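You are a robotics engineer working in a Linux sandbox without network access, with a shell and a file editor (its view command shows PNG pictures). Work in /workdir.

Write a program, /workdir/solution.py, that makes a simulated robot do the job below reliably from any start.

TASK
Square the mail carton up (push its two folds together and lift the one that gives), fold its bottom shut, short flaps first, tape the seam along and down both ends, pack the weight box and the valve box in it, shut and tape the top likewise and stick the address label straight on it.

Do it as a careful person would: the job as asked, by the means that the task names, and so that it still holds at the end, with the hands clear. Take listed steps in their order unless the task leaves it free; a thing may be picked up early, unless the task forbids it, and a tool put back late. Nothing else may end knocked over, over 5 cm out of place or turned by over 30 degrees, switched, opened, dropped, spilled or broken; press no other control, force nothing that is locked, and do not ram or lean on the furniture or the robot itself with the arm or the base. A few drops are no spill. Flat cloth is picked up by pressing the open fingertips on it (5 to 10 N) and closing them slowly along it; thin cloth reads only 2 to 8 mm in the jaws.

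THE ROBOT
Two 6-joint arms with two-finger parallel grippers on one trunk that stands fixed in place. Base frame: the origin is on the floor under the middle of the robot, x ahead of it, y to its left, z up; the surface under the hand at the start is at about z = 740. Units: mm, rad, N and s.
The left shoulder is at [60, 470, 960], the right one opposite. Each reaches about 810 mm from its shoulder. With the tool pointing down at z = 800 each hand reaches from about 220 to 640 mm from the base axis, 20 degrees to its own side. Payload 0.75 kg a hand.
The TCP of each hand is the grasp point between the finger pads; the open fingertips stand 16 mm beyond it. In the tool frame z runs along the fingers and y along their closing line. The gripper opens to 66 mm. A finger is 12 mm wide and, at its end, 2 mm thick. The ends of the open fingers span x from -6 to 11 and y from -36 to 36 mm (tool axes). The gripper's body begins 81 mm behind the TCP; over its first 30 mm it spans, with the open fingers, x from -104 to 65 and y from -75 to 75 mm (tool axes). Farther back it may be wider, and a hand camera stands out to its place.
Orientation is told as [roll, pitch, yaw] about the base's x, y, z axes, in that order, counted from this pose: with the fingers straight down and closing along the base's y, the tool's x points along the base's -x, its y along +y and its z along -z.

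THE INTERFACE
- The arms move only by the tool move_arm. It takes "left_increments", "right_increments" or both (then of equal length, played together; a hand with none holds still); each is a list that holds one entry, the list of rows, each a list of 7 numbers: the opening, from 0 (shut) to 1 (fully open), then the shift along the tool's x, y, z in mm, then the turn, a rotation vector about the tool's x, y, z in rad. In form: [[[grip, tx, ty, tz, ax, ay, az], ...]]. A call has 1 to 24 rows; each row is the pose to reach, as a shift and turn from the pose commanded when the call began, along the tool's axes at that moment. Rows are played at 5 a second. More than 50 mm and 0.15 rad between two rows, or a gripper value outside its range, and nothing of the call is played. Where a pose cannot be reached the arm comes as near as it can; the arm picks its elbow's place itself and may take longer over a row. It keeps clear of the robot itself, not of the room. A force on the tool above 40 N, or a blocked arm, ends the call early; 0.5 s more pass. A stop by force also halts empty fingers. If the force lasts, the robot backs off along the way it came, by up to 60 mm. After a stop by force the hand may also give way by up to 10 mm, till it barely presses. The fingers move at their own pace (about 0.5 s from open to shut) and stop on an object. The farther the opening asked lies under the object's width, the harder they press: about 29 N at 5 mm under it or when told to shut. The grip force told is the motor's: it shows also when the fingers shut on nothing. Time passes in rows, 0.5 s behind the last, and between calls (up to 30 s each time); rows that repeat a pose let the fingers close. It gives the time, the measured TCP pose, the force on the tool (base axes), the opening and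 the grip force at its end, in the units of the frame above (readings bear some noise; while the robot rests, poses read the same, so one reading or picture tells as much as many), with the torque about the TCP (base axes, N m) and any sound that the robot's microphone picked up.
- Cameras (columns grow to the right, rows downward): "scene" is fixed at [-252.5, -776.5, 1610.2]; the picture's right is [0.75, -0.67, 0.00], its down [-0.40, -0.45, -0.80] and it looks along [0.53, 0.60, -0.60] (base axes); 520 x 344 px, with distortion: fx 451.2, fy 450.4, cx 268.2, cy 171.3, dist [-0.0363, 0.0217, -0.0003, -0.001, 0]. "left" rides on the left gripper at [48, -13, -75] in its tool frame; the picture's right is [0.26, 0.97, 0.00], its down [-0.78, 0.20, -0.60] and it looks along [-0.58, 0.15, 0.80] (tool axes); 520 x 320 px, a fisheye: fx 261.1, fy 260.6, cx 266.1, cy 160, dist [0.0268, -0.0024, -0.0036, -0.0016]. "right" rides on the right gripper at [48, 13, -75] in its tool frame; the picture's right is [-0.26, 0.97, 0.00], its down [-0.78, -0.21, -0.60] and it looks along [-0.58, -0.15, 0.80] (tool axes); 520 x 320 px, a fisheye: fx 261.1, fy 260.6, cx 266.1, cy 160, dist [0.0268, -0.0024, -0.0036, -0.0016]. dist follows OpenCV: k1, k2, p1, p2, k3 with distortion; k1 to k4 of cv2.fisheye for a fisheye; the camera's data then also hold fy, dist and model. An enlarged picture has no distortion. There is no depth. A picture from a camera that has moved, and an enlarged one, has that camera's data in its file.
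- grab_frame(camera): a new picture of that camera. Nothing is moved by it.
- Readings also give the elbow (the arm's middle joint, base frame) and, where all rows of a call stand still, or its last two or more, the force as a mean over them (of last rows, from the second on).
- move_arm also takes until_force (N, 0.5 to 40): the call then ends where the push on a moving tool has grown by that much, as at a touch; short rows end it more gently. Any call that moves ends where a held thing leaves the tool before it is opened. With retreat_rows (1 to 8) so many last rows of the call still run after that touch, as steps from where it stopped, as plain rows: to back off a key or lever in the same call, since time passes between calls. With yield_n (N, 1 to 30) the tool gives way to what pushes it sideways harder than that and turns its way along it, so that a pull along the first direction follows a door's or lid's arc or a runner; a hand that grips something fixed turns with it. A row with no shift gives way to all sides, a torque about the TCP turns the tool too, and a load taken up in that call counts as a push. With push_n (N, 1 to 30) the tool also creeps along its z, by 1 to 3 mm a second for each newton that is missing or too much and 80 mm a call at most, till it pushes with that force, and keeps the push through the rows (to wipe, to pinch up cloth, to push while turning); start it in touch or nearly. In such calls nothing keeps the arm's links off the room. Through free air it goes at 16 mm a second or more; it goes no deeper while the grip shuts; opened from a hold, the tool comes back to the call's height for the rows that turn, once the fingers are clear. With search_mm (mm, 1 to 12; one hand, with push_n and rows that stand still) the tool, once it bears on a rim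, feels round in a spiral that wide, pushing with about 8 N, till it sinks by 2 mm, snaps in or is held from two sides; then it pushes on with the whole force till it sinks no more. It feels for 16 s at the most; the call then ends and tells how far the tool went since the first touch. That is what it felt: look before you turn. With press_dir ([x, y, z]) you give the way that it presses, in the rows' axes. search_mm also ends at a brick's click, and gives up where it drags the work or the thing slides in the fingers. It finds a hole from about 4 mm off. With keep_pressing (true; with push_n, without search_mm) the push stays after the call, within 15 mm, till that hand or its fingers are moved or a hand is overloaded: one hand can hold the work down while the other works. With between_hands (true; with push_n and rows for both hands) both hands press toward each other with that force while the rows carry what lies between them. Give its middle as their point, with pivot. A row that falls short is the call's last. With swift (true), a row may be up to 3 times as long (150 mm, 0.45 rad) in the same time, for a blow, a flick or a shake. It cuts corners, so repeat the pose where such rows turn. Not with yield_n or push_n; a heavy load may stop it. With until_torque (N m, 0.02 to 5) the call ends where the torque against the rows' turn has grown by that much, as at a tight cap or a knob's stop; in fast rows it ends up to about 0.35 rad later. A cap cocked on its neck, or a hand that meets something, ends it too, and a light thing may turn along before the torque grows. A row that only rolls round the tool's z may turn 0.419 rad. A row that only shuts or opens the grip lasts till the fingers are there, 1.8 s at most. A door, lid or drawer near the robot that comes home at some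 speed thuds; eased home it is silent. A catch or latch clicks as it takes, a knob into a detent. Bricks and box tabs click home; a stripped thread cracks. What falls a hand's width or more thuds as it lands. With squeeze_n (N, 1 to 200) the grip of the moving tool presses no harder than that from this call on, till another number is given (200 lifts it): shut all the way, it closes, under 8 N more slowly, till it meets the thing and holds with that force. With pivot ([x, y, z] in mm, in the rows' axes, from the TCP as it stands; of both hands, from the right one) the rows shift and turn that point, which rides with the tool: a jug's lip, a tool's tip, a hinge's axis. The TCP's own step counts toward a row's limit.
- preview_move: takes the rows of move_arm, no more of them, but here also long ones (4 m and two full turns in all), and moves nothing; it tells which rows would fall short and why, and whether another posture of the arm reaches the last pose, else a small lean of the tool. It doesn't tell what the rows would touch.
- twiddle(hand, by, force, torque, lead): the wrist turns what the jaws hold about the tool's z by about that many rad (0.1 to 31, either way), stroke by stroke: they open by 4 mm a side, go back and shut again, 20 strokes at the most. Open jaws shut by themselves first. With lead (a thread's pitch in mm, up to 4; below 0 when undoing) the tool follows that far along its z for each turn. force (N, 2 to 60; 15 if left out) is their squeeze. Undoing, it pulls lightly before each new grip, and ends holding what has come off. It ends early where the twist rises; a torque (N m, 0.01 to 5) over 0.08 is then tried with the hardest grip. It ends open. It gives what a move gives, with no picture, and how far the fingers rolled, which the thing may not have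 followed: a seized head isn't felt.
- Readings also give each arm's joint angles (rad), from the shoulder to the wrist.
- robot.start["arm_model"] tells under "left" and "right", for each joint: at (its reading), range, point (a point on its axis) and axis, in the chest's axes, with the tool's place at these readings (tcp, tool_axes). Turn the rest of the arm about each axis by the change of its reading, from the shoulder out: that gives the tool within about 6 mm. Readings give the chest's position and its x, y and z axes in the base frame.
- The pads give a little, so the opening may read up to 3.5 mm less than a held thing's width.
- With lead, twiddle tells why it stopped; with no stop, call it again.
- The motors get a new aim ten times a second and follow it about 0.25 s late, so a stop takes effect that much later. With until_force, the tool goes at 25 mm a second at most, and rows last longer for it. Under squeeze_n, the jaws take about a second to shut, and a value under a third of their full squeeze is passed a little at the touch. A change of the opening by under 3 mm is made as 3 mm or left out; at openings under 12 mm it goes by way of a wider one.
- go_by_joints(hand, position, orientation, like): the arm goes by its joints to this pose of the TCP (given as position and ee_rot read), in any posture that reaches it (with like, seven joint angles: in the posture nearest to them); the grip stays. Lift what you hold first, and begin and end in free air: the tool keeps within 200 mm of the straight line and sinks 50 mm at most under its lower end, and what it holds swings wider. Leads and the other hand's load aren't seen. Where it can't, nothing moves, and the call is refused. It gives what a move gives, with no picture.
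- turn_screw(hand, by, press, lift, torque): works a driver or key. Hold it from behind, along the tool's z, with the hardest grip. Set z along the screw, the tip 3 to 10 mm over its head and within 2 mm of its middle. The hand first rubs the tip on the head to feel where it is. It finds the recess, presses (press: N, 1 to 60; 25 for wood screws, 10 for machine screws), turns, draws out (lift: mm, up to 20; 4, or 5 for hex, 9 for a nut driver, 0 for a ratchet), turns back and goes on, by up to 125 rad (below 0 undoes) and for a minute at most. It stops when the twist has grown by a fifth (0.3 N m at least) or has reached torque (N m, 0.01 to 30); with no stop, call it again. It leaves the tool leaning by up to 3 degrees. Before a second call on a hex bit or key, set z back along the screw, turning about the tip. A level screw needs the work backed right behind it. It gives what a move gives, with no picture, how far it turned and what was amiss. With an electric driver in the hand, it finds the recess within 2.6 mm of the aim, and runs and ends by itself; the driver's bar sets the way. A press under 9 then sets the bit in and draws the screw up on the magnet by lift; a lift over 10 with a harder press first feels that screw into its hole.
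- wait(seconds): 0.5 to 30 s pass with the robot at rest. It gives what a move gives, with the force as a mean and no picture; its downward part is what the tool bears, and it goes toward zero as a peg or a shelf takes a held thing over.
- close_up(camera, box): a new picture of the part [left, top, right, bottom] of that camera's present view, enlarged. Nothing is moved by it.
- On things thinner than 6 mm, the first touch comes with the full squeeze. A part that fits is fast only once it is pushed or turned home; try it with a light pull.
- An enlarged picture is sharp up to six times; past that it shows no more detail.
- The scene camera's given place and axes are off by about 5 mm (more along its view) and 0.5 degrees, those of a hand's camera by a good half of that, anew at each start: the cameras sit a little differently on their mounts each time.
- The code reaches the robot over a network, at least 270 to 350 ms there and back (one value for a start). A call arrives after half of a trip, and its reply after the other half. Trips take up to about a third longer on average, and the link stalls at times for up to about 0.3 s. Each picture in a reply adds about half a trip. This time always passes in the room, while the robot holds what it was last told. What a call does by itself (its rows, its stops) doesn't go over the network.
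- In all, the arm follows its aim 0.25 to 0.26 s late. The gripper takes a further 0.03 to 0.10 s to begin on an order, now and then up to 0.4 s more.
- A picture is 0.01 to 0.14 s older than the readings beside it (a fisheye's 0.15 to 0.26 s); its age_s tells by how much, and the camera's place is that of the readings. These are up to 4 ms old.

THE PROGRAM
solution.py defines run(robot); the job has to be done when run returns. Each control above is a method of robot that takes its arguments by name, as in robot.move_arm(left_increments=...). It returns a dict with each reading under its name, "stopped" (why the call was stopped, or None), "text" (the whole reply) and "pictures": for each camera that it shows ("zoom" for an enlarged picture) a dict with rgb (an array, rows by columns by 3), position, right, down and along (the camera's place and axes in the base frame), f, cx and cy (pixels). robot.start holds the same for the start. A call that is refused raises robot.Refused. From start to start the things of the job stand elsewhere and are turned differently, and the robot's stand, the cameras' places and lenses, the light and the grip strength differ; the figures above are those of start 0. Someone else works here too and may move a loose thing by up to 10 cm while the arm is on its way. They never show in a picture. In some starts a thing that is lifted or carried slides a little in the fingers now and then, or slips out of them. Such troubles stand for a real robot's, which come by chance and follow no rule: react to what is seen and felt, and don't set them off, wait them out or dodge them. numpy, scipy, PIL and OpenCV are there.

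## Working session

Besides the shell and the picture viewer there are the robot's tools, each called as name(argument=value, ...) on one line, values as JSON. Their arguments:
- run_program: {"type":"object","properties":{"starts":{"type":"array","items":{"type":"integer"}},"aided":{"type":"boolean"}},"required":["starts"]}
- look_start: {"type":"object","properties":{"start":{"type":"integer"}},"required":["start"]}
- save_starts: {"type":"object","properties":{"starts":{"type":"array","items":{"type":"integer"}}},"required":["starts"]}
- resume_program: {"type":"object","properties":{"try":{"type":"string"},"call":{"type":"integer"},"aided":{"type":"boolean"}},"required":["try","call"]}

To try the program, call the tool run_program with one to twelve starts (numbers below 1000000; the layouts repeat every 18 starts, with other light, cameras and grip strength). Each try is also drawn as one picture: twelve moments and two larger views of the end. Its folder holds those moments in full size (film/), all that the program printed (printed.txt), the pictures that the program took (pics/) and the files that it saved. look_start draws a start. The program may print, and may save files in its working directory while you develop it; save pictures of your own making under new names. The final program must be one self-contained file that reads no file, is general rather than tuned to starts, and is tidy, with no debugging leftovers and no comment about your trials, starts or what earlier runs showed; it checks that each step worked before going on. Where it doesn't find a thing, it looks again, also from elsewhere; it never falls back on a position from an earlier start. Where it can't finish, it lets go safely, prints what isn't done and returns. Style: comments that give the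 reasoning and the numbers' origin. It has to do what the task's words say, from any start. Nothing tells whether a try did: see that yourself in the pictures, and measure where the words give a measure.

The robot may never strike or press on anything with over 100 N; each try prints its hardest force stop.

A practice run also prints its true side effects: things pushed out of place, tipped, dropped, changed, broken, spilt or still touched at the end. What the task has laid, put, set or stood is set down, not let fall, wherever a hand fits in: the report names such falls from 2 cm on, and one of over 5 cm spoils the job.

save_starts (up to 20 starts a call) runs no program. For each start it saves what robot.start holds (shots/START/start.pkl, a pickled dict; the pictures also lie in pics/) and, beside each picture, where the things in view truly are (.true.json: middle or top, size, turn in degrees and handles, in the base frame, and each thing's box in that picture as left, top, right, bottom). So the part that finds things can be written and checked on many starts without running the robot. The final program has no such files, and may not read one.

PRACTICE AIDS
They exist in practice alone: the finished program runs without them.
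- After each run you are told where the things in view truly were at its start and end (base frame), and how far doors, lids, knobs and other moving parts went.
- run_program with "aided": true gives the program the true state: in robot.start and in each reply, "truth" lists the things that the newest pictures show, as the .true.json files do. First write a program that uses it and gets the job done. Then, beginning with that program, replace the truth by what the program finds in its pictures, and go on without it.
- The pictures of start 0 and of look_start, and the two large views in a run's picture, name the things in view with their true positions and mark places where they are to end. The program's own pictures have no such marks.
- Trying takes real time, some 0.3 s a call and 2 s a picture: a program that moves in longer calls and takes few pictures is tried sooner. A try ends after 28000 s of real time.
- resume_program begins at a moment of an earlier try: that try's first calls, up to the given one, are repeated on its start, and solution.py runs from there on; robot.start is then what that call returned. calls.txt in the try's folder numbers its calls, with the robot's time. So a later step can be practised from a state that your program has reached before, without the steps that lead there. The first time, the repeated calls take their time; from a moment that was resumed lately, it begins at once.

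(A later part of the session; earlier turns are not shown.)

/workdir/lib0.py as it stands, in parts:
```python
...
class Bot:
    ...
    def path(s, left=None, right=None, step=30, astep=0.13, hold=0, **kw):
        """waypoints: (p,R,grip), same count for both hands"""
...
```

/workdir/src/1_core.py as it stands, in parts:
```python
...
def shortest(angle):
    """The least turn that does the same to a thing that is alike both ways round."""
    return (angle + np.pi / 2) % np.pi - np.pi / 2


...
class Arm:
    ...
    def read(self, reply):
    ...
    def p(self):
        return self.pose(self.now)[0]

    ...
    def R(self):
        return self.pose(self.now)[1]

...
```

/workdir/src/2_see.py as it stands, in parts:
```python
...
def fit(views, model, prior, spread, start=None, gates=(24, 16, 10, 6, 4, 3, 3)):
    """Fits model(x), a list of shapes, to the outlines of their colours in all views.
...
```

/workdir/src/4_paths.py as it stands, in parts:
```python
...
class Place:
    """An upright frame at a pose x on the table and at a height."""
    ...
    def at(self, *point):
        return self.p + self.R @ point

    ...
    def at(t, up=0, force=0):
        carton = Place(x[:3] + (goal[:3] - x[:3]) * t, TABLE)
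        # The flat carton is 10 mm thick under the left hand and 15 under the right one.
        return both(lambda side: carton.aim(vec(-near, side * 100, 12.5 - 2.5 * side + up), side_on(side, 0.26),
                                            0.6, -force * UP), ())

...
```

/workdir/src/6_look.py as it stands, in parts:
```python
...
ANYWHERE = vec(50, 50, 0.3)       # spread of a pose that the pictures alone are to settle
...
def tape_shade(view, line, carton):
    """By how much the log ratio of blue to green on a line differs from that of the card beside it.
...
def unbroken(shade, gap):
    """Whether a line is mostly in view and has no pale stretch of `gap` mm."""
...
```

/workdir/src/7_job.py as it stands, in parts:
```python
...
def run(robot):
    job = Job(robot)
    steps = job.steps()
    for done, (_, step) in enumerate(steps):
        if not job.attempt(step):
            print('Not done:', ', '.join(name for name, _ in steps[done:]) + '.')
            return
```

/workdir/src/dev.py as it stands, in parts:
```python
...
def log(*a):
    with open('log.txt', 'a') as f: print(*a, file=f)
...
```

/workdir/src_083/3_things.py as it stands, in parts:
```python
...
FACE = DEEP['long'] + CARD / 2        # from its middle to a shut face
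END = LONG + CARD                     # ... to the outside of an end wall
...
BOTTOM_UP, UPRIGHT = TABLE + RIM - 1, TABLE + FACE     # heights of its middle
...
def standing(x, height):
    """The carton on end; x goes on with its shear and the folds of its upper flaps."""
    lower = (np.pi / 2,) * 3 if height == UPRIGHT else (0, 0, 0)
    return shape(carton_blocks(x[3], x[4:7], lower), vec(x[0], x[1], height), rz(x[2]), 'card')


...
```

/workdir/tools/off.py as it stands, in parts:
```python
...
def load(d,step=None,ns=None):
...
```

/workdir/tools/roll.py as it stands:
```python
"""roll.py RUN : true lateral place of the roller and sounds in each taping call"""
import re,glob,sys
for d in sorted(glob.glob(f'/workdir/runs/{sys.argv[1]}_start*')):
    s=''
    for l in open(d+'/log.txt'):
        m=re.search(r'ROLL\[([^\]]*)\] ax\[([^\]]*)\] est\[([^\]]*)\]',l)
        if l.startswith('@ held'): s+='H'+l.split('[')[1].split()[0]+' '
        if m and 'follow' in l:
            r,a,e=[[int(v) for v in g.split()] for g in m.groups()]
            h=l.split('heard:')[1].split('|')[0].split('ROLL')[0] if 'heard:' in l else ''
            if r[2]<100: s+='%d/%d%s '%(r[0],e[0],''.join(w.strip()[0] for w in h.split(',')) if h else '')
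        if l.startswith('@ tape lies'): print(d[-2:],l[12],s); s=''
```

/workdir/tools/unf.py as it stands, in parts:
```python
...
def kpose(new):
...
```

```bash
cd /workdir; python3 tools/roll.py 089 2>&1 | cut -c1-200 ; sed -n 280,345p runs/089_start76/log.txt | cut -c1-220
```

```text
03 T H53.3 -1/4 -1/5rr 2/8r -4/5rr -3/4r -2/5rr 0/9rr -2/6rr -3/7rr -3/4 -3/4 4/5 5/6rr 5/7s 
03 F H51.9 2/4 -2/4rsrsr 2/7 -6/3rrr -9/1 -10/2rr -9/9rr -10/8rr -14/8rr -13/5 -15/6 -7/8r -5/8 1/8sr 
03 F H52.8 11/11 6/9rsrsr 6/11 0/6rr 0/6r -5/7rr -4/14rr -5/13rr -6/13rr -6/12 -4/13 1/15 1/14r 4/13srs 
03 F H52.7 -1/-1 -9/-5rsrsr -5/-2 -14/-7sr -14/-6 -17/-6 -13/3s -16/1 -17/-2 -17/-1 -16/-1 -12/0r -11/1 -7/1srs 
03 F H52.2 16/16 9/13rsr 14/18 2/12rr 3/12r 3/12rr 4/18rr 0/18rr -1/16rr -1/15 0/15 6/18 7/17r 6/17srs 
03 T H52.9 5/7 -2/3rsrsr 0/6 -8/1rr -9/0r -12/0rr -9/8r -12/6rrr -13/7rr -12/4 -13/5 -7/5r -10/6rsr -6/5rs 
74 F H51.7 8/7 7/6rr 6/8 1/5rr -2/3 -4/4rr -4/7rrr -6/5rr -7/3rr -8/2 -7/2 -8/3r -5/4 1/4s 
74 T H52.4 16/13 12/10rr 13/12 8/8rrr 5/7 3/7rr 3/11rrr 2/10rr 2/10rr 0/9 2/10 4/12 4/11rr 12/11s 
74 T H51.4 2/6 3/6rsrsr 1/7r -4/2rr -4/3 -4/4rr -2/8rr -6/9rrr -6/7rr -5/7 -4/6 0/7r 0/7rrsr 4/7s 
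75 T H51.6 
75 T H53.6 3/5 -1/4rr 3/7r -1/4rr 1/4 -2/4rr -2/8rr -3/8rrr -2/6rr 0/6 4/5r 2/5rsr 6/7s 
76 F H54.5 
76 F H53.1 
76 F H53.6 
76 F H54. 
76 T H53.6 
76 T H55.2 -1/2 0/4rsrsr 0/7r 1/4rr -3/4 -5/4rrr -3/10rr -5/9rr -8/7rr -8/6 0/7r -1/6rr 2/7srs 
77 T H53. 1/5 1/5rr 2/8 -2/3rrr -3/3 -4/2rr -1/4rrr 0/4rr -1/2rr 2/3 0/3 -1/1r -1/2rr 1/0s 
77 T H51.9 5/4 5/4rr 6/7r 6/5rr 5/5 3/5rr -3/9rr -5/8rrr -5/7rr -5/4 -5/4 -3/3r -2/5rrsr 4/6s 
78 T H52.5 5/6 1/3r 5/5 1/5rr 1/5 -2/4rr -3/8rr -4/5rr -3/5rrr -2/3 -1/4 -1/2r 1/4r 9/4s 
78 T H52.8 4/5 6/7rr 7/8 5/6rr 4/5 -1/4rr -2/8rr -2/7rrr -5/4rr -7/4 -6/3 0/5r -1/5rrsr 4/5rs 
79 T H51.1 3/5 5/5rr 6/8 2/5rr 2/5 -3/5rr -2/8rrr 0/6rr 2/6rr -1/4 -1/4 5/2r 7/3r 8/3s 
79 T H51.9 6/4 6/3rsrsr 9/7r 6/3rr 5/5r 2/3rr -5/5rr -6/4rr -4/5rr -6/3 -3/3 -8/1r -7/3rsr 0/4rs 
80 T H55.8 5/5 4/4rr 6/7 6/5rrr 6/4 3/3rr 6/5rrr 4/6rr 5/5rr 6/4 6/4 8/4r 11/5r 8/5s 
80 T H52.6 3/3 1/3rr 3/6 2/3rr 2/4 -2/4rr -2/8rrr -1/9rr -1/8rr -3/5 -3/5 3/5r 5/6rsr 4/6rs 
81 T H53.7 7/9 3/5rr 2/6 -1/4rr -1/5r -4/4rr -1/10r -3/7rr -5/7rrr -4/3 -4/4 -7/5r -11/4r -7/4s 
81 T H56.3 7/8 4/6rsrsr 4/7r -1/1rr -2/2 -1/6rr 1/11r -3/7rr -3/8rrr -3/5 -3/6r -7/6rrsr 1/6s 
82 T H50.6 4/6 5/6rr 5/7r 0/6rr -1/5 -2/6rr -1/7rr -3/5rrr -7/3rr -4/2 -3/2 3/2r 4/2r 5/3s 
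82 T H49.9 10/9 5/5rsrsr 7/6r -1/2rr -1/1 -6/2rr -5/5rrr -9/5rr -9/4rr -6/3 -3/4 -6/5r -4/4rsr 0/2s 
85 T H51.6 H53.4 
85 T H53.4 H54.9 -1/8 -3/4rr -1/8 -7/2rr -6/2 -6/2rr -6/6rr -6/5rrr -5/4rr -1/5 -3/5 -1/6r 0/5rsr -2/5rs 
88 T H49.9 8/6 7/6rr 6/6 3/4rrr 4/5 2/3rr 3/7rrr 1/7rr -1/5rr -2/4 -2/4 0/3r 5/6r 5/6s 
88 T H50. 4/5 4/4rr 6/8 3/4rrr 1/3 0/2rr -3/7rrr -3/8rr -6/8rr -5/4 -6/5 -4/5r 0/5rsr 4/6s 
246 586 take_gun:369/close_in:45 r[409 -519 913] e[1 0 -2] F[-8 1 0] g59.8
247 590 take_gun:369/close_in:45 r[452 -553 880] e[2 1 -1] F[-8 2 1] g59.8
248 590 grab:right take_gun:369/close_in:46 | K[402 -207 876] y32 t90 bb90 bt1 fb90 ft2 lb92 lt-0 lw91 rb93
249 590 clos:scene take_gun:369/close_in:46
@ look tape gun [487 -529 10] err [-0.6 -2.2 -0.4] n129 w0.00 s0.3 |
250 593 close_in:47/follow:32 r[452 -554 805] e[2 0 -1] F[2 1 4] g59.8
251 594 take_gun:369/close_in:48 r[449 -554 803] e[0 0 -3] F[8 -2 -3] g59.8
252 595 take_gun:369/close_in:48 r[449 -553 805] e[0 1 -1] F[9 -2 -4] g59.8
253 596 take_gun:369/close_in:48 r[449 -553 806] e[0 0 0] F[9 -2 -4] g59.8
254 596 grab:right take_gun:369/close_in:49 | K[402 -207 876] y32 t90 bb90 bt1 fb90 ft2 lb92 lt-0 lw91 rt0
255 596 clos:scene take_gun:369/close_in:49
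@ look tape gun [487 -530 10] err [-0.9 -2.5 -0.2] n164 w0.00 s0.2 |
256 598 take_gun:370/follow:32 r[448 -554 806] e[0 0 0] F[10 -1 -3] g59.8
257 600 take_gun:370/follow:32 r[450 -554 773] e[1 0 2] F[2 0 3] g59.8
258 604 seal:464/take_gun:372 r[449 -554 772] e[0 0 1] F[0 1 3] g21.8
259 609 take_gun:377/follow:32 r[447 -551 914] e[-2 3 -7] F[10 -3 -7] g21.8 | K[402 -207 876] y32 t90 bb90 bt1 fb90 ft2 lb92 lt-0 lw90 rt0
260 611 seal:464/take_gun:378 r[446 -550 914] e[-3 4 -7] F[9 -5 -7] g21.8 ROLL[14 -415 4] ax[-5 56] est[-137 -318 26]
261 617 seal:465/tape:441 r[516 -458 1145] e[-4 -2 -11] F[-6 1 -10] g21.8 ROLL[46 -143 150] ax[38 9] est[-27 -272 258]
262 621 seal:465/tape:441 r[546 -436 1081] e[-4 -1 -2] F[2 0 -1] g21.8 ROLL[8 -234 14] ax[0 -4] est[10 -271 193]
263 622 seal:465/tape:442 r[549 -435 1078] e[-2 0 -6] F[-10 0 -8] g21.8 ROLL[9 -235 12] ax[0 -3] est[12 -271 190]
264 624 seal:465/tape:442 r[551 -435 1082] e[0 0 -1] F[-10 1 -8] g21.8 ROLL[13 -235 16] ax[0 -4] est[14 -273 194]
265 624 grab:left aim_gun:429/gun_held:422 | K[402 -207 876] y32 t90 bb90 bt1 fb90 ft2 lb92 lt-0 lw90 rb93
266 624 grab:right aim_gun:429/gun_held:422
267 624 clos:scene aim_gun:429/gun_held:422
@ held [ 54.5 -50.3 -17.2  -1.7] n 102 w0.00 sig [0.4 0.5 0.2 0.4] est c [ 30.6 -17.2  39.9] h [-20.5   0.4 -31.7] true c [ 30.9 -14.6  38.6] h [-23.1   2.1 -37.3]
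268 628 tape:444/follow:32 r[575 -475 990] e[0 0 0] F[-12 4 -6] g21.8
269 629 seal:465/tape:445 r[575 -475 991] e[1 0 0] F[-2 1 -2] g21.8
270 633 tape:446/follow:32 r[555 -446 1034] e[0 -2 -5] F[5 -6 -10] g23.5 heard: rip, rip
271 639 tape:446/follow:32 r[536 -414 1098] e[1 0 -2] F[13 -3 -1] g22.1 heard: rip
272 645 tape:446/follow:32 r[493 -349 1109] e[-1 -1 -3] F[10 -1 6] g22.3 heard: rip, rip
273 646 tape:446/follow:32 r[488 -343 1111] e[0 -1 -3] F[7 0 5] g22.3
274 650 tape:448/follow:32 r[439 -269 1129] e[-2 -1 -1] F[8 2 9] g22.3 heard: rip, rip
275 656 tape:449/follow:32 l[429 -92 942] e[1 1 2] F[9 -7 28] g0.0
276 662 tape:450/follow:32 r[380 -173 1134] e[0 -3 4] F[-2 -7 2] g21.8 heard: rip, rip, rip
277 667 tape:450/follow:32 r[318 -78 1114] e[-1 -2 1] F[0 -10 1] g22.5 heard: rip, rip
278 671 tape:450/follow:32 r[276 -13 1092] e[-2 -2 0] F[-1 -14 0] g22.9 heard: rip, rip
279 677 tape:450/follow:32 r[244 34 1056] e[-4 -1 1] F[0 -10 -6] g21.8
280 679 tape:450/follow:32 r[244 35 1045] e[-4 -1 1] F[0 6 0] g21.8
281 680 tape:450/follow:32 r[257 22 1050] e[2 -4 -3] F[-1 22 -4] g22.7
282 683 tape:450/follow:32 r[258 21 1014] e[4 -5 1] F[-2 5 0] g22.9 heard: rip
283 688 tape:451/follow:32 r[295 -43 1113] e[-3 1 0] F[0 5 -6] g22.7 heard: snap
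284 691 tape:451/follow:32 r[315 -77 1181] e[-4 0 0] F[0 2 -10] g22.7
285 697 tape:452/follow:32 l[423 -83 977] e[1 1 0] F[11 -12 -2] g0.0 r[447 -282 1202] e[-4 0 4] F[-8 -3 -12] g22.5
286 700 tape:452/follow:32 l[418 -77 1000] e[0 0 0] F[11 -12 -1] g0.0 r[498 -361 1201] e[-3 0 3] F[-9 0 -13] g22.3
287 706 seal:470/lay_gun:390 r[481 -495 1055] e[2 8 9] F[1 -1 0] g21.8
288 709 seal:470/lay_gun:390 r[410 -592 920] e[4 0 -1] F[1 -1 0] g21.8
289 714 lay_gun:391/follow:32 r[412 -592 796] e[6 1 0] F[-8 2 0] g21.8
290 716 seal:470/lay_gun:393 r[413 -591 774] e[7 1 0] F[1 -1 3] g21.8
291 718 seal:470/lay_gun:397 r[413 -591 774] e[7 2 0] F[1 0 1] g59.8
292 721 lay_gun:398/follow:32 r[411 -591 880] e[5 2 -1] F[-1 0 -5] g59.8
293 724 attempt:641/seal:471 l[257 -28 1032] e[0 -1 1] F[7 -14 3] g65.5
294 730 attempt:641/seal:471 r[466 -533 941] e[4 1 3] F[-10 1 -2] g65.7
295 735 attempt:641/seal:471 r[494 -458 1004] e[2 1 4] F[-11 -1 -4] g65.7
296 740 attempt:641/seal:471 r[496 -399 1050] e[0 0 3] F[-10 -2 -5] g65.7
297 740 grab:left attempt:641/seal:471 | K[399 -208 876] y32 t90 bb90 fb90 ft2 lb92 lt-0 lw90 rb93 rt0
298 740 grab:right attempt:641/seal:471
299 740 clos:scene attempt:641/seal:471
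@ look carton [399 -209 32 0 90 92 90] err [-0.5 -1.6 -0.1] n487 w0.00 s0.4 | K[399 -208 876] y32 t90 bb90 fb90 ft2 lb92 lt-0 lw90 rb93 rt0
@ tape lies False
@ TROUBLE the tape did not take all along ['seal:471', 'check:-1546'] 
300 743 recover:625/back_out:590 r[495 -397 1064] e[-1 2 4] F[2 0 -3] g65.7
301 745 recover:625/back_out:590 l[257 -27 1043] e[0 0 1] F[-6 16 -7] g65.5
302 749 recover:634/rest:40 l[329 417 1049] e[1 -2 2] F[8 -2 4] g65.5 | K[399 -208 876] y32 t90 bb90 bt0 fb90 ft2 lb92 lw90 rb93 rt0
303 754 recover:634/rest:40 r[333 -561 1051] e[2 1 1] F[8 -2 3] g65.7 | K[399 -208 876] y32 t90 bb90 fb90 ft2 lb92 rb93 rt0
304 759 seal:457/bring:221 l[234 -80 987] e[0 -1 2] F[-2 8 -1] g65.5 | K[399 -207 876] y32 t90 bb90 bt0 fb90 ft2 lb92 lt-0 lw90 rb93
305 762 seal:457/bring:221 r[302 -333 1044] e[2 0 3] F[7 4 3] g65.7 | K[399 -208 876] y32 t90 bb90 bt0 fb90 ft2 lb92 lt-0 lw90 rb93 rt0
```

```bash
cd /workdir; grep -n -E "tape:4(46|48|49|50|51)|@ held|@ tape" runs/089_start76/log.txt | cut -c1-170 | sed -n 17,100p; grep -n "def taping" -A62 src/4_paths.py
```

```text
338:@ tape lies False
427:@ held [ 53.1 -52.2 -17.2  -1.7] n 117 w0.00 sig [0.3 0.5 0.1 0.4] est c [ 32.8 -17.2  40.7] h [-20.1   0.4 -29.6] true c [ 32.5 -15.2  36.9] h [-23.2   3.  -37.6]
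430:380 913 tape:446/follow:32 r[544 -452 1035] e[0 0 -4] F[5 -8 -11] g23.7 heard: rip, rip
431:381 919 tape:446/follow:32 r[528 -420 1100] e[1 0 -2] F[12 -2 -1] g21.8
432:382 925 tape:446/follow:32 r[490 -352 1107] e[0 -1 -7] F[10 0 5] g22.7 heard: rip, rip
433:383 926 tape:446/follow:32 r[485 -344 1110] e[-1 -1 -7] F[10 0 5] g22.7
434:384 931 tape:448/follow:32 r[442 -266 1128] e[-3 -1 -4] F[0 -2 -4] g22.7 heard: rip, rip, rip
435:385 936 tape:449/follow:32 l[443 -90 942] e[-2 1 2] F[10 -8 26] g0.0
436:386 942 tape:450/follow:32 r[390 -166 1134] e[0 -2 2] F[-3 -8 1] g21.8 heard: rip, rip
437:387 948 tape:450/follow:32 r[335 -65 1116] e[-1 -1 2] F[-2 -12 1] g22.3 heard: rip, rip
438:388 952 tape:450/follow:32 r[298 3 1092] e[-2 -1 -1] F[-1 -15 -2] g23.1 heard: rip, rip
439:389 957 tape:450/follow:32 r[278 35 1065] e[-5 1 -1] F[2 22 0] g21.8
440:390 959 tape:450/follow:32 r[293 18 1073] e[3 -4 -2] F[0 22 -1] g22.9
441:391 962 tape:450/follow:32 r[294 18 1033] e[3 -4 -3] F[-1 17 -2] g22.9 heard: rip
442:392 967 tape:451/follow:32 r[322 -43 1142] e[-4 2 0] F[0 1 -8] g22.7 heard: snap
443:393 970 tape:451/follow:32 r[332 -64 1182] e[-4 1 -1] F[0 1 -9] g22.7
460:@ tape lies False
521:@ held [ 53.6 -50.4 -17.4  -2.5] n 99 w0.00 sig [0.4 0.5 0.2 0.4] est c [ 31.9 -17.4  39.1] h [-20.3   0.2 -31.7] true c [ 32.1 -15.6  36.8] h [-23.1   2.9 -38.2]
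526:466 1155 tape:446/follow:32 r[532 -456 1037] e[-1 -1 -2] F[4 -8 -11] g23.7 heard: rip, rip
527:467 1161 tape:446/follow:32 r[514 -424 1102] e[-2 0 2] F[11 -3 0] g21.8 heard: rip
528:468 1166 tape:446/follow:32 r[476 -358 1108] e[-3 -2 -4] F[10 -1 3] g22.5 heard: rip, rip
529:469 1168 tape:446/follow:32 r[472 -350 1111] e[-3 -2 -4] F[10 -1 5] g22.5
530:470 1172 tape:448/follow:32 r[429 -273 1129] e[-4 -2 -1] F[-1 -1 -5] g22.5 heard: rip, rip
531:471 1178 tape:449/follow:32 l[432 -96 942] e[-1 1 2] F[6 -6 25] g0.0
532:472 1183 tape:450/follow:32 r[375 -173 1134] e[-3 -3 4] F[-3 -7 0] g21.8 heard: rip, rip
533:473 1189 tape:450/follow:32 r[324 -74 1119] e[-1 -4 6] F[-1 -10 1] g22.1
534:474 1193 tape:450/follow:32 r[287 -5 1094] e[-2 -3 3] F[-1 -15 -2] g22.7 heard: snap
535:475 1199 tape:450/follow:32 r[261 37 1063] e[-4 -3 8] F[1 19 -1] g21.8
536:476 1200 tape:450/follow:32 r[262 38 1058] e[-4 -2 7] F[1 20 -1] g21.8
537:477 1202 tape:450/follow:32 r[275 24 1062] e[4 -5 1] F[-2 4 -7] g22.9
538:478 1204 tape:450/follow:32 r[275 24 1024] e[4 -5 3] F[-2 9 0] g22.9 heard: rip
539:479 1210 tape:451/follow:32 r[307 -44 1131] e[-3 -1 4] F[0 4 -8] g22.7 heard: snap
540:480 1212 tape:451/follow:32 r[320 -73 1184] e[-5 -3 3] F[0 1 -8] g22.7
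557:@ tape lies False
615:@ held [ 54.  -51.1 -17.4  -3.2] n 107 w0.00 sig [0.3 0.5 0.1 0.4] est c [ 32.6 -17.4  39.5] h [-19.1   0.2 -31.7] true c [ 32.5 -14.5  37.4] h [-22.9   2.9 -37.4]
621:551 1379 tape:446/follow:32 r[548 -447 1038] e[-1 -1 -1] F[4 -7 -10] g23.5 heard: rip
622:552 1384 tape:446/follow:32 r[531 -415 1103] e[-1 -1 3] F[13 -3 -1] g21.8 heard: rip
623:553 1390 tape:446/follow:32 r[493 -347 1109] e[-2 -2 -3] F[10 -1 3] g22.5 heard: rip, rip
624:554 1392 tape:446/follow:32 r[488 -339 1112] e[-2 -1 -3] F[10 -1 4] g22.5
625:555 1396 tape:448/follow:32 r[446 -263 1130] e[-3 -2 -1] F[0 -1 -3] g22.5 heard: rip, rip, rip
626:556 1401 tape:449/follow:32 l[446 -87 941] e[-1 1 1] F[-6 8 22] g0.0
627:557 1407 tape:450/follow:32 r[392 -163 1135] e[-2 -3 4] F[-4 -8 0] g21.8 heard: rip, rip
628:558 1413 tape:450/follow:32 r[339 -63 1119] e[-1 -3 6] F[-3 -10 1] g22.1 heard: rip, rip
629:559 1417 tape:450/follow:32 r[301 6 1096] e[-3 -1 4] F[-1 -16 -2] g22.7 heard: rip, rip
630:560 1422 tape:450/follow:32 r[283 38 1066] e[-5 0 1] F[3 23 0] g21.8
631:561 1424 tape:450/follow:32 r[298 20 1077] e[4 -5 3] F[0 15 -4] g22.7
632:562 1427 tape:450/follow:32 r[299 20 1039] e[5 -5 4] F[0 20 -2] g22.7
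633:563 1432 tape:451/follow:32 r[326 -41 1145] e[-4 0 4] F[1 1 -9] g22.7
634:564 1434 tape:451/follow:32 r[336 -62 1185] e[-5 -1 3] F[0 1 -10] g22.7
651:@ tape lies False
711:@ held [ 53.6 -51.1 -17.6  -1.4] n 98 w0.00 sig [0.4 0.5 0.2 0.5] est c [ 31.4 -17.6  40.3] h [-20.8   0.  -30.5] true c [ 31.5 -15.   38.9] h [-23.    2.4 -37.7]
716:636 1601 tape:446/follow:32 r[529 -461 1037] e[-2 0 -2] F[4 -7 -10] g23.5 heard: rip, rip
717:637 1607 tape:446/follow:32 r[512 -429 1101] e[-2 1 0] F[12 -2 0] g22.1 heard: rip
718:638 1613 tape:446/follow:32 r[474 -362 1108] e[-4 -1 -4] F[10 -1 5] g22.7 heard: rip, rip
719:639 1614 tape:446/follow:32 r[470 -354 1111] e[-3 -2 -4] F[8 -1 5] g22.7
720:640 1619 tape:448/follow:32 r[429 -277 1129] e[-4 -2 -2] F[0 -1 -4] g22.5 heard: rip, rip, rip
721:641 1624 tape:449/follow:32 l[435 -100 942] e[0 0 2] F[5 -3 27] g0.0
722:642 1630 tape:450/follow:32 r[377 -176 1134] e[-2 -4 4] F[-3 -8 2] g21.8 heard: rip, rip
723:643 1636 tape:450/follow:32 r[325 -76 1117] e[-2 -3 3] F[-1 -11 0] g22.3 heard: rip, rip
724:644 1640 tape:450/follow:32 r[289 -7 1094] e[-2 -3 2] F[-1 -15 -2] g22.9 heard: rip, rip
725:645 1646 tape:450/follow:32 r[264 37 1060] e[-5 -1 1] F[1 22 -1] g21.8
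726:646 1647 tape:450/follow:32 r[264 38 1051] e[-5 0 0] F[1 24 -2] g21.8
727:647 1649 tape:450/follow:32 r[277 23 1061] e[3 -4 0] F[-1 23 -3] g22.9 heard: rip
728:648 1651 tape:450/follow:32 r[278 22 1022] e[3 -5 1] F[-1 14 0] g22.9 heard: rip
729:649 1657 tape:451/follow:32 r[309 -47 1128] e[-4 -1 1] F[0 2 -8] g22.7 heard: snap
730:650 1660 tape:451/follow:32 r[323 -75 1183] e[-5 -2 2] F[0 1 -9] g22.7
747:@ tape lies True
1013:@ held [ 55.2 -49.4 -17.5  -0.4] n 150 w0.00 sig [0.3 0.4 0.2 0.3] est c [ 28.6 -17.5  40.3] h [-21.7   0.1 -31.9] true c [ 28.6 -15.6  38.6] h [-25.    1.2 -37.8]
1016:895 2183 tape:446/follow:32 r[549 -446 950] e[0 -3 -5] F[4 -8 -11] g23.3 heard: rip, snap, rip, snap, rip ROLL[0 -135 33] ax[0 -2] est[4 -126 48]
1017:896 2189 tape:446/follow:32 r[532 -412 1013] e[0 0 -3] F[11 -3 -4] g22.1 heard: rip ROLL[0 -121 72] ax[0 -1] est[7 -118 76]
1018:897 2194 tape:446/follow:32 r[495 -343 1021] e[-1 0 -7] F[9 0 2] g22.9 heard: rip, rip ROLL[1 -65 65] ax[1 -1] est[4 -82 55]
1019:898 2196 tape:446/follow:32 r[491 -336 1024] e[-1 -1 -7] F[9 0 2] g22.9 ROLL[-3 -61 65] ax[0 0] est[4 -78 56]
1020:899 2200 tape:448/follow:32 r[450 -261 1043] e[-1 -3 -3] F[1 -2 -2] g22.7 heard: rip, rip, rip ROLL[-5 -21 64] ax[1 0] est[4 -39 60]
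1021:900 2206 tape:449/follow:32 l[457 -82 858] e[1 1 1] F[5 -2 26] g0.0
1022:901 2211 tape:450/follow:32 r[400 -158 1048] e[2 -3 3] F[-3 -7 3] g21.8 heard: rip, rip ROLL[-3 21 64] ax[1 0] est[10 19 63]
1023:902 2217 tape:450/follow:32 r[348 -58 1030] e[1 -2 1] F[-2 -11 2] g22.3 heard: rip, rip ROLL[-5 72 63] ax[1 0] est[9 80 58]
1024:903 2221 tape:450/follow:32 r[311 10 1007] e[0 -1 -1] F[0 -15 1] g22.9 heard: rip, rip ROLL[-8 112 63] ax[2 1] est[7 125 51]
1025:904 2227 tape:450/follow:32 r[290 48 974] e[-2 0 0] F[1 5 0] g21.8 ROLL[-8 146 39] ax[2 0] est[6 142 40]
1026:905 2229 tape:450/follow:32 r[302 33 980] e[4 -4 -4] F[-2 11 -7] g23.1 heard: rip ROLL[0 138 34] ax[1 -1] est[7 121 47]
1027:906 2232 tape:450/follow:32 r[303 33 944] e[5 -4 0] F[-4 4 0] g23.1 heard: rip, rip ROLL[-1 137 -2] ax[2 -1] est[6 121 11]
1028:907 2237 tape:451/follow:32 r[333 -32 1049] e[-1 0 -1] F[4 14 -2] g22.7 heard: snap, rip, snap ROLL[2 176 63] ax[1 -1] est[7 156 65] | K[419 -192 792] y28 t90 bb90 b
1029:908 2240 tape:451/follow:32 r[345 -55 1097] e[-1 1 0] F[0 3 -8] g22.7 ROLL[3 172 111] ax[1 -2] est[8 154 111]
1046:@ tape lies True
323:def taping(carton, held=GUN_HELD, tipped=0.95):
324-    """Rolls tape up the near end wall, along the seam and down the far one, 60 mm on each wall.
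325-
326-    The roller would catch on the edges, so it is lifted round them and pressed on only once it
327-    has landed. A press across the gun pries the jaws, so it leans towards each wall as far as the
328-    table and the arm's reach allow; `tipped` by less than 0.9, its blade would meet the far one.
329-    Halfway, when the tape holds the flaps, the left hand makes way and pins the carton beside the seam.
330-    """
331-    origin, axes = gun_in_hand(held)
332-    wall, top = END + ROLLER_R, FACE + ROLLER_R
333-
334-    def roller(y, z, lean, push_y=0, push_z=0):
335-        # Under the press the gun leans 2 degrees sideways, and from 5 on it topples in the jaws.
336-        R = rx(-lean) @ ry(-0.035) @ np.array([[0, 0, -1], [0, -1, 0], [-1, 0, 0]])
337-        push = vec(0, push_y, push_z + 2)         # the gun's weight comes to 2 N at the roller
338-        give = 3 * (push @ R[:, 1]) * R[:, 1] + 0.3 * push       # mm a newton, of the jaws and of the card
339-        return carton.aim(vec(0, y, z) + give, R @ axes.T, 0, push, origin + axes @ ROLLER)
340-
341-    def seam(*ys):
342-        return [roller(y, top, np.interp(y, (-112, -40, 114), (-0.5, 0, 0.75)), 0, -ROLL - 2) for y in ys]
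343-
344-    def pin(up, force=0):
345-        return carton.aim(vec(70, 70 + up / 3, FACE + 2 + up), ry(0.7) @ side_on(1, 0.7), 0, -force * UP)
346-
347-    return {'show': {'right': [roller(-240, 15, 0)]},
348-            'near': {'right': [roller(-160, 5, -0.82)]},
349-            'up': {'right': [roller(-wall, 5, -0.82), roller(-wall, 5, -0.82, ROLL), roller(-wall, 42, -0.82, ROLL)]},
350-            'land': {'right': [roller(-wall - 4, 42, -0.82), roller(-wall - 2, top + 12, -0.65),
351-                               roller(-112, top + 12, -0.5), roller(-112, top, -0.5), *seam(-106, -91, -76)]},
352-            'start': {'right': seam(-58, -40)},
353-            'pin': {'left': [carton.aim(vec(0, 45, FACE + 30), side_on(1, 0.85), 1), pin(25), pin(0), pin(0, HOLD)]},
354-            'along': {'right': seam(-14, 12, 38, 64, 90, 115)},
355-            'over': {'right': [roller(115, top, 0.75), roller(124, top + 3, 0.8), roller(wall, top - 3, 0.85),
356-                               roller(wall + 4, 50, tipped), roller(wall + 4, 39, tipped)]},
357-            'press': {'right': [roller(wall, 39, tipped), roller(wall, 39, tipped, -ROLL)]},
358-            'down': {'right': [roller(wall, -1, tipped, -ROLL)]},
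359-            'cut': {'right': [roller(wall, -1, 0.75, -5), roller(wall + 3, -1, 0.62, -5), roller(155, 0, 0.6),
360-                              roller(155, 40, 0.4), roller(150, 110, 0.2)]},
361-            'off': {'left': [pin(0), pin(60)], 'right': [roller(100, 130, 0), roller(-150, 130, 0)]}}
362-
363-
364-def label_aim(edge, point, pitch, skew, grip):
365-    """The left hand with its fingertips at a point in the frame of the label's free edge."""
366-    return edge.aim(vec(*point), ry(pitch) @ pinching(skew), grip)
367-
368-
369-def peeling(x, skew):
370-    """Pinches the label's free end, the hand turned by `skew`, and draws it off back and up."""
371-    edge = Place((*Place(x, 0).at(-LABEL_HALF[0], 0, 0)[:2], x[2]), LABEL_Z)
372-
373-    def at(grip, *points):
374-        return {'left': [label_aim(edge, (a, a * np.tan(skew) * (a < -30), z), 0.3, skew, grip) for a, z in points]}
375-
376-    return {'above': at(0.4, (-40, 60)), 'near': at(0.4, (-20, 2)), 'grip': at(0.4, (PINCH, -3)),
377-            'lift': at(0, (16, 5), (10, 15), (0, 30), (-20, 60), (-25, 130))}
378-
379-
380-def labelling(carton, across, skew, deeper=0, aside=0):
381-    """Lays the label lengthwise on the flap at `across`, its drooping far end first.
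382-
383-    The right hand presses that end and the middle on, the left one lets go, and the right one
384-    presses the last third. It dabs, since a wipe would drag the carton along.
385-    """
```

```bash
cd /workdir/tools; cat u8.py; python3 u8.py '089_start76' 2>&1 | cut -c1-260;  python3 u8.py '089_start103' 2>&1 | cut -c1-260
```

```text
"""u8.py RUNGLOB : tape shades at each check"""
from unf import *
import os,warnings; warnings.simplefilter('ignore')
for d in sorted(glob.glob(f'/workdir/runs/{sys.argv[1]}')):
    L=open(d+'/log.txt').read().split('\n'); run=os.path.basename(d); s=run[1:3]+run[-2:]
    for i,l in enumerate(L):
        if not l.startswith('@ tape lies') or 'None' in l: continue
        ns=[int(m.split()[0]) for m in L[i-9:i] if ' grab:' in m or ' clos:' in m][-3:]
        V,M,T=load(run,ns=ns); new={}
        for v in V: new.update(v.truth)
        try: p,R=kpose(new)
        except Exception: continue
        y=R[:,1]; x=np.r_[p[:2],shortest(np.arctan2(-y[0],y[1])),0,[1.57]*3]; h=UPRIGHT if p[2]<830 else BOTTOM_UP
        c=Place(fit(V,lambda x:[standing(x,h)],x,np.r_[ANYWHERE,.05,.01,.01,.01]).x,h)
        top=[c.at(0,y,FACE) for y in np.arange(8-END,END-8)]
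        S=[np.fmin(*(tape_shade(v,top,c) for v in V[:2]))]+[tape_shade(v,[c.at(0,k*END,FACE-z) for z in range(8,53)],c) for v,k in zip(V,(1,-1))]
        s+=' | '+l[12]+''.join(' %s%d%%:%d/%d'%('-+'[bool(unbroken(a,8 if len(a)>99 else 2))],100*np.isfinite(a).mean(),-100*np.nanmax(a),-100*np.nanmedian(a)) if np.isfinite(a).any() else ' -' for a in S)
    print(s)
8976 | F +100%:21/56 -100%:0/45 +100%:51/54 | F +100%:44/56 -100%:0/35 +100%:53/55 | F +100%:50/55 -100%:0/63 +100%:39/45 | F +100%:18/58 -100%:0/44 +100%:50/54 | T +100%:18/57 +100%:33/35 +100%:50/53 | T +100%:23/60 +100%:23/25 +100%:53/55
8903 | T +100%:58/67 +100%:38/42 +100%:65/66 | F +100%:39/65 -100%:0/10 +100%:56/58 | F +100%:51/66 -100%:8/29 +100%:66/68 | F +100%:40/65 -100%:11/38 +100%:47/48 | F +100%:42/65 -100%:9/35 +100%:58/59 | T +100%:50/65 +100%:32/36 +100%:65/68
```

```bash
cd /workdir; grep -n -E "^(FACE|END|ROLL|ROLLER_R|HOLD|GUN_HELD|ROLLER)\b" src/*.py; grep -n -E "FACE.*=|ROLL.*=" src/3_things.py src/4_paths.py | head; grep -E "tape:4(50|51)|@ held|@ tape" runs/089_start103/log.txt | cut -c1-170 | awk '/held|tape lies/ || /ROLL\[-?[0-9]+ 1[0-9][0-9] /' | sed -n 8,70p
```

```text
src/3_things.py:9:FACE = DEEP['long'] + CARD / 2        # from its middle to a shut face
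src/3_things.py:10:END = LONG + CARD                     # ... to the outside of an end wall
src/3_things.py:113:ROLLER = vec(141, -50.5, 0)           # the roller's middle
src/3_things.py:114:ROLLER_R = 12
src/4_paths.py:199:HOLD = 19         # N on the shut flaps; the table then holds the carton against 8 N from the side
src/4_paths.py:303:GUN_HELD = vec(0.92, -51, -17.9, -3.7)
src/4_paths.py:304:ROLL = 7          # N on the roller; tape takes from about 4 N on
src/3_things.py:9:FACE = DEEP['long'] + CARD / 2        # from its middle to a shut face
src/3_things.py:113:ROLLER = vec(141, -50.5, 0)           # the roller's middle
src/3_things.py:114:ROLLER_R = 12
src/4_paths.py:304:ROLL = 7          # N on the roller; tape takes from about 4 N on
286 714 tape:451/follow:32 r[333 -71 1182] e[-1 0 1] F[1 0 -9] g21.8 ROLL[5 162 110] ax[2 -1] est[7 154 112]
@ tape lies True
@ held [ 51.9 -52.2 -17.7  -4.3] n 147 w0.00 sig [0.3 0.4 0.1 0.4] est c [ 35.6 -17.7  38.4] h [-18.7  -0.1 -30.8] true c [ 30.8 -17.4  39.6] h [-26.1  -1.3 -33.9]
566 1311 tape:450/follow:32 r[301 3 1008] e[0 0 -1] F[-1 -14 2] g23.2 heard: rip, rip ROLL[-14 112 64] ax[1 1] est[8 125 52]
567 1317 tape:450/follow:32 r[275 53 974] e[-2 0 2] F[0 -7 -3] g21.8 ROLL[-13 146 50] ax[1 0] est[5 142 52]
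568 1318 tape:450/follow:32 r[275 53 960] e[-2 1 -1] F[0 3 -2] g21.8 ROLL[-15 145 37] ax[2 0] est[6 142 39]
569 1320 tape:450/follow:32 r[287 39 969] e[5 -3 -2] F[0 23 -5] g22.9 heard: rip ROLL[-7 136 35] ax[1 0] est[8 123 49]
570 1322 tape:450/follow:32 r[288 38 928] e[6 -4 -2] F[-2 0 -1] g22.9 ROLL[-5 136 -7] ax[2 -1] est[8 122 8]
571 1328 tape:451/follow:32 r[316 -31 1032] e[-1 2 0] F[3 13 -3] g22.9 heard: snap, rip ROLL[1 180 43] ax[0 -2] est[8 159 47]
572 1331 tape:451/follow:32 r[332 -67 1101] e[-2 1 1] F[0 2 -7] g22.9 heard: snap ROLL[-3 177 112] ax[0 -2] est[6 155 112]
@ tape lies False
@ held [ 52.8 -50.8 -18.   -2.4] n 190 w0.00 sig [0.3 0.3 0.1 0.3] est c [ 32.6 -18.   39. ] h [-20.6  -0.4 -31.1] true c [ 28.8 -18.2  40.2] h [-27.7  -0.7 -35. ]
653 1520 tape:450/follow:32 r[306 1 1007] e[1 -2 -1] F[-2 -14 2] g22.9 heard: rip, rip ROLL[-6 111 64] ax[1 1] est[13 123 51]
654 1526 tape:450/follow:32 r[280 52 974] e[-1 0 2] F[0 -19 -4] g21.8 ROLL[-6 145 53] ax[2 0] est[12 141 53]
655 1527 tape:450/follow:32 r[280 53 960] e[-1 1 0] F[-1 6 -2] g21.8 ROLL[-4 145 39] ax[1 0] est[13 142 40]
656 1529 tape:450/follow:32 r[292 38 969] e[7 -4 -1] F[-1 18 -7] g22.9 ROLL[1 136 37] ax[2 0] est[15 122 49]
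657 1531 tape:450/follow:32 r[293 38 931] e[7 -4 1] F[-1 5 -1] g22.9 heard: rip ROLL[1 136 -2] ax[1 0] est[14 121 12]
658 1537 tape:451/follow:32 r[320 -33 1032] e[-1 -1 2] F[3 13 -2] g22.9 heard: snap, rip, snap ROLL[4 176 47] ax[0 -2] est[13 157 48]
659 1540 tape:451/follow:32 r[336 -69 1101] e[-1 -2 3] F[1 3 -6] g22.9 ROLL[5 173 115] ax[0 -2] est[13 153 114]
@ tape lies False
@ held [ 52.7 -52.7 -18.2  -3.2] n 160 w0.00 sig [0.3 0.4 0.1 0.3] est c [ 34.5 -18.2  40. ] h [-18.9  -0.6 -30. ] true c [ 30.9 -18.4  41.3] h [-25.9  -1.4 -33.7]
737 1734 tape:450/follow:32 r[294 -4 1010] e[1 -4 0] F[-1 -13 0] g22.9 ROLL[-17 111 63] ax[1 1] est[-2 122 53]
738 1740 tape:450/follow:32 r[270 45 979] e[0 -2 3] F[0 -19 -6] g21.8 ROLL[-17 142 54] ax[1 0] est[-1 138 55]
739 1742 tape:450/follow:32 r[269 48 965] e[0 -1 4] F[0 3 0] g21.8 ROLL[-16 142 43] ax[1 -1] est[-1 139 44]
740 1744 tape:450/follow:32 r[280 33 972] e[6 -6 2] F[0 25 -6] g23.5 heard: rip ROLL[-12 137 36] ax[1 -1] est[0 120 53]
741 1746 tape:450/follow:32 r[281 33 933] e[8 -6 2] F[-1 7 -1] g23.2 ROLL[-11 137 -4] ax[2 -1] est[1 119 13]
742 1752 tape:451/follow:32 r[310 -39 1035] e[1 -3 3] F[3 12 -3] g22.9 heard: snap, rip, snap ROLL[-7 173 47] ax[0 -2] est[1 153 50]
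743 1754 tape:451/follow:32 r[327 -75 1101] e[1 -4 1] F[0 1 -9] g22.3 ROLL[-9 164 111] ax[0 -1] est[1 148 112]
@ tape lies False
@ held [ 52.2 -51.  -18.3  -3.8] n 173 w0.00 sig [0.3 0.3 0.1 0.3] est c [ 34.3 -18.3  37.9] h [-19.7  -0.7 -31.6] true c [ 30.  -18.3  39.1] h [-27.   -0.7 -35.7]
821 1946 tape:450/follow:32 r[310 4 1007] e[0 -3 -1] F[-1 -14 1] g22.9 heard: rip, rip ROLL[-1 111 63] ax[1 1] est[16 123 51]
822 1952 tape:450/follow:32 r[285 54 973] e[-2 -2 2] F[-2 -20 -4] g22.0 ROLL[-1 143 52] ax[1 0] est[15 140 52]
823 1953 tape:450/follow:32 r[285 55 957] e[-2 0 -3] F[1 7 -1] g22.0 ROLL[0 144 36] ax[1 0] est[15 140 37]
824 1955 tape:450/follow:32 r[297 41 968] e[5 -5 -1] F[1 24 -5] g22.9 ROLL[6 135 36] ax[1 -1] est[18 122 49]
825 1958 tape:450/follow:32 r[297 40 930] e[6 -5 1] F[-2 3 -1] g22.9 heard: rip ROLL[7 137 -3] ax[1 -1] est[17 121 11]
826 1963 tape:451/follow:32 r[325 -29 1030] e[-2 -1 0] F[3 13 -3] g22.9 heard: snap, rip, snap ROLL[6 179 44] ax[1 -1] est[17 156 47]
827 1966 tape:451/follow:32 r[341 -64 1099] e[-2 -1 1] F[0 2 -7] g22.3 ROLL[6 168 111] ax[0 -1] est[17 153 111]
@ tape lies False
@ held [ 52.9 -51.  -18.1  -2.6] n 172 w0.00 sig [0.3 0.4 0.1 0.3] est c [ 32.9 -18.1  39. ] h [-20.3  -0.5 -31.1] true c [ 29.3 -18.   39.9] h [-27.9  -1.2 -34.8]
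905 2152 tape:450/follow:32 r[301 -3 1006] e[2 -3 -2] F[-1 -13 1] g23.2 heard: rip, rip ROLL[-13 106 64] ax[1 2] est[7 121 51]
906 2157 tape:450/follow:32 r[275 48 971] e[0 -2 -1] F[-1 -21 -5] g21.8 ROLL[-12 140 51] ax[2 0] est[4 139 51]
907 2159 tape:450/follow:32 r[275 49 961] e[-1 -1 1] F[0 5 -1] g21.8 ROLL[-13 142 40] ax[2 0] est[5 140 41]
908 2160 tape:450/follow:32 r[285 35 969] e[5 -5 -1] F[-1 25 -6] g23.5 heard: rip ROLL[-7 136 33] ax[1 0] est[5 122 49]
909 2163 tape:450/follow:32 r[285 35 929] e[5 -4 -1] F[-2 6 0] g23.5 heard: rip, snap, rip ROLL[-10 138 -7] ax[3 0] est[6 121 10]
910 2169 tape:451/follow:32 r[316 -37 1029] e[0 -3 -2] F[3 11 -2] g22.3 heard: rip, snap ROLL[-6 167 41] ax[0 -1] est[5 154 45]
911 2172 tape:451/follow:32 r[330 -72 1097] e[-2 -2 -1] F[0 0 -9] g22.3 ROLL[-6 164 108] ax[1 -1] est[5 151 110]
@ tape lies True
```

```bash
cd /workdir; cat tools/walls.py; python3 tools/walls.py 089 2>&1 | cut -c1-220
```

```text
"""walls.py RUNGLOB : both end walls and the seam at each tape check that passed, from all views"""
from unf import *
import os
rows=[]
for d in sorted(glob.glob(f'/workdir/runs/{sys.argv[1]}')):
    L=open(d+'/log.txt').read().split('\n'); run=os.path.basename(d)
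    for i,l in enumerate(L):
        if not l.startswith('@ tape lies') or 'None' in l or 'False' in l and len(sys.argv)<3: continue
        ns=[int(m.split()[0]) for m in L[i-9:i] if ' grab:' in m or ' clos:' in m][-3:]
        V,M,T=load(run,ns=ns); new={}
        for v in V: new.update(v.truth)
        try: p,R=kpose(new)
        except Exception: continue
        y=R[:,1]; x=np.r_[p[:2],shortest(np.arctan2(-y[0],y[1])),0,[1.57]*3]; h=UPRIGHT if p[2]<830 else BOTTOM_UP
        f=fit(V,lambda x:[standing(x,h)],x,np.r_[ANYWHERE,.05,.01,.01,.01]); U={v.cam:unfold(v,Place(f.x,h),32) for v in V}
        o=np.hstack([np.zeros((64,44,3),np.uint8),U['right'][:,35:135],U['scene'][:,35:135] if U['scene'][:,35:100].any() else U['scene'][:,-135:-35],U['left'][:,-135:-35]])
        cv2.putText(o,run[1:3]+run[-2:],(2,25),0,.45,(255,255,255)); cv2.putText(o,('top' if h==UPRIGHT else 'bot')+l[12],(2,45),0,.45,(255,255,255)); o[-2:]=0; o[:,[144,244]]=0; rows.append(o)
rows+=[rows[0]*0]*(-len(rows)%4); cv2.imwrite('/workdir/pics/m.png',np.vstack([np.hstack(rows[i:i+4]) for i in range(0,len(rows),4)])[...,::-1])
Traceback (most recent call last):
  File "/workdir/tools/walls.py", line 18, in <module>
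    rows+=[rows[0]*0]*(-len(rows)%4); cv2.imwrite('/workdir/pics/m.png',np.vstack([np.hstack(rows[i:i+4]) for i in range(0,len(rows),4)])[...,::-1])
           ~~~~^^^
IndexError: list index out of range
```

```bash
cd /workdir/tools; cat > u10.py <<'E'
"""u10.py RUNGLOB : shades of the three pieces on the far / near wall at each check"""
from unf import *
import os,warnings; warnings.simplefilter('ignore')
for d in sorted(glob.glob(f'/workdir/runs/{sys.argv[1]}')):
    L=open(d+'/log.txt').read().split('\n'); run=os.path.basename(d); s=run[1:3]+run[-2:]
    if not any(l.startswith('@ tape lies F') for l in L): continue
    for i,l in enumerate(L):
        if not l.startswith('@ tape lies') or 'None' in l: continue
        ns=[int(m.split()[0]) for m in L[i-9:i] if ' grab:' in m or ' clos:' in m][-3:]
        try: V,M,T=load(run,ns=ns)
        except Exception: continue
        new={}
        for v in V: new.update(v.truth)
        try: p,R=kpose(new)
        except Exception: continue
        y=R[:,1]; x=np.r_[p[:2],shortest(np.arctan2(-y[0],y[1])),0,[1.57]*3]; h=UPRIGHT if p[2]<830 else BOTTOM_UP
        c=Place(fit(V,lambda x:[standing(x,h)],x,np.r_[ANYWHERE,.05,.01,.01,.01]).x,h)
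        top=[c.at(0,y,FACE) for y in np.arange(8-END,END-8)]
        t=np.fmin(*(tape_shade(v,top,c) for v in V[:2]))
        S=[tape_shade(v,[c.at(0,k*END,FACE-z) for z in (12,30,42,50)],c) for v,k in zip(V,(1,-1))]
        s+=' | '+l[12]+('t' if h==UPRIGHT else 'b')+'-+'[bool(unbroken(t,8))]+' far'+str(np.nan_to_num(-100*S[0]).astype(int))+' near'+str(np.nan_to_num(-100*S[1]).astype(int))
    print(s)
E
python3 u10.py '08[6-9]_start*' 2>&1 | cut -c1-330; cd ..; python3 -c "
import sys; sys.path.insert(0,'tools')
from off import *
print(FACE,END)"
```

```text
8640 | Tb+ far[29 29 31 33] near[36 38 40 39] | Ft- far[2 2 2 4] near[0 0 0 0] | Tt+ far[28 35 20 23] near[43  7  7 20]
8763 | Tb+ far[32 35 34 31] near[60 57 54 58] | Ft- far[29 26 24 25] near[62 57 57 57] | Tt+ far[30 29 24 29] near[59 57 57 57]
8840 | Fb+ far[0 0 1 0] near[67 65 63 64] | Tb+ far[33 30 30 31] near[65 65 63 64] | Tt+ far[33 32 32 31] near[65 64 63 63]
8870 | Fb+ far[0 0 0 0] near[34 32 29 29] | Fb+ far[37  0  0  0] near[42 39 37 38] | Tb+ far[64 63 63 62] near[29 26 23 23] | Tt+ far[26 23 23 25] near[36 34 33 36]
8903 | Tb+ far[43 39 44 41] near[67 67 66 66] | Ft+ far[46  0  0 31] near[58 57 60 62] | Ft+ far[33 28 15 23] near[69 67 67 67] | Ft+ far[41 37 26 24] near[48 47 48 52] | Ft+ far[41 35 15 33] near[60 58 59 63] | Tt+ far[38 36 33 37] near[68 66 67 68]
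8974 | Fb+ far[39 40 27  0] near[64 62 61 61] | Tb+ far[35 35 34 32] near[66 62 62 63] | Tt+ far[33 30 29 33] near[66 62 62 62]
8976 | Fb+ far[45 44 31  0] near[56 54 52 53] | Fb+ far[36 34 26  0] near[57 55 54 54] | Fb+ far[64 62 32  0] near[47 45 42 41] | Fb+ far[45 43 29  0] near[55 54 52 52] | Tb+ far[36 34 34 34] near[54 53 52 52] | Tt+ far[28 24 24 26] near[57 55 54 55]
52.75 123.5
```

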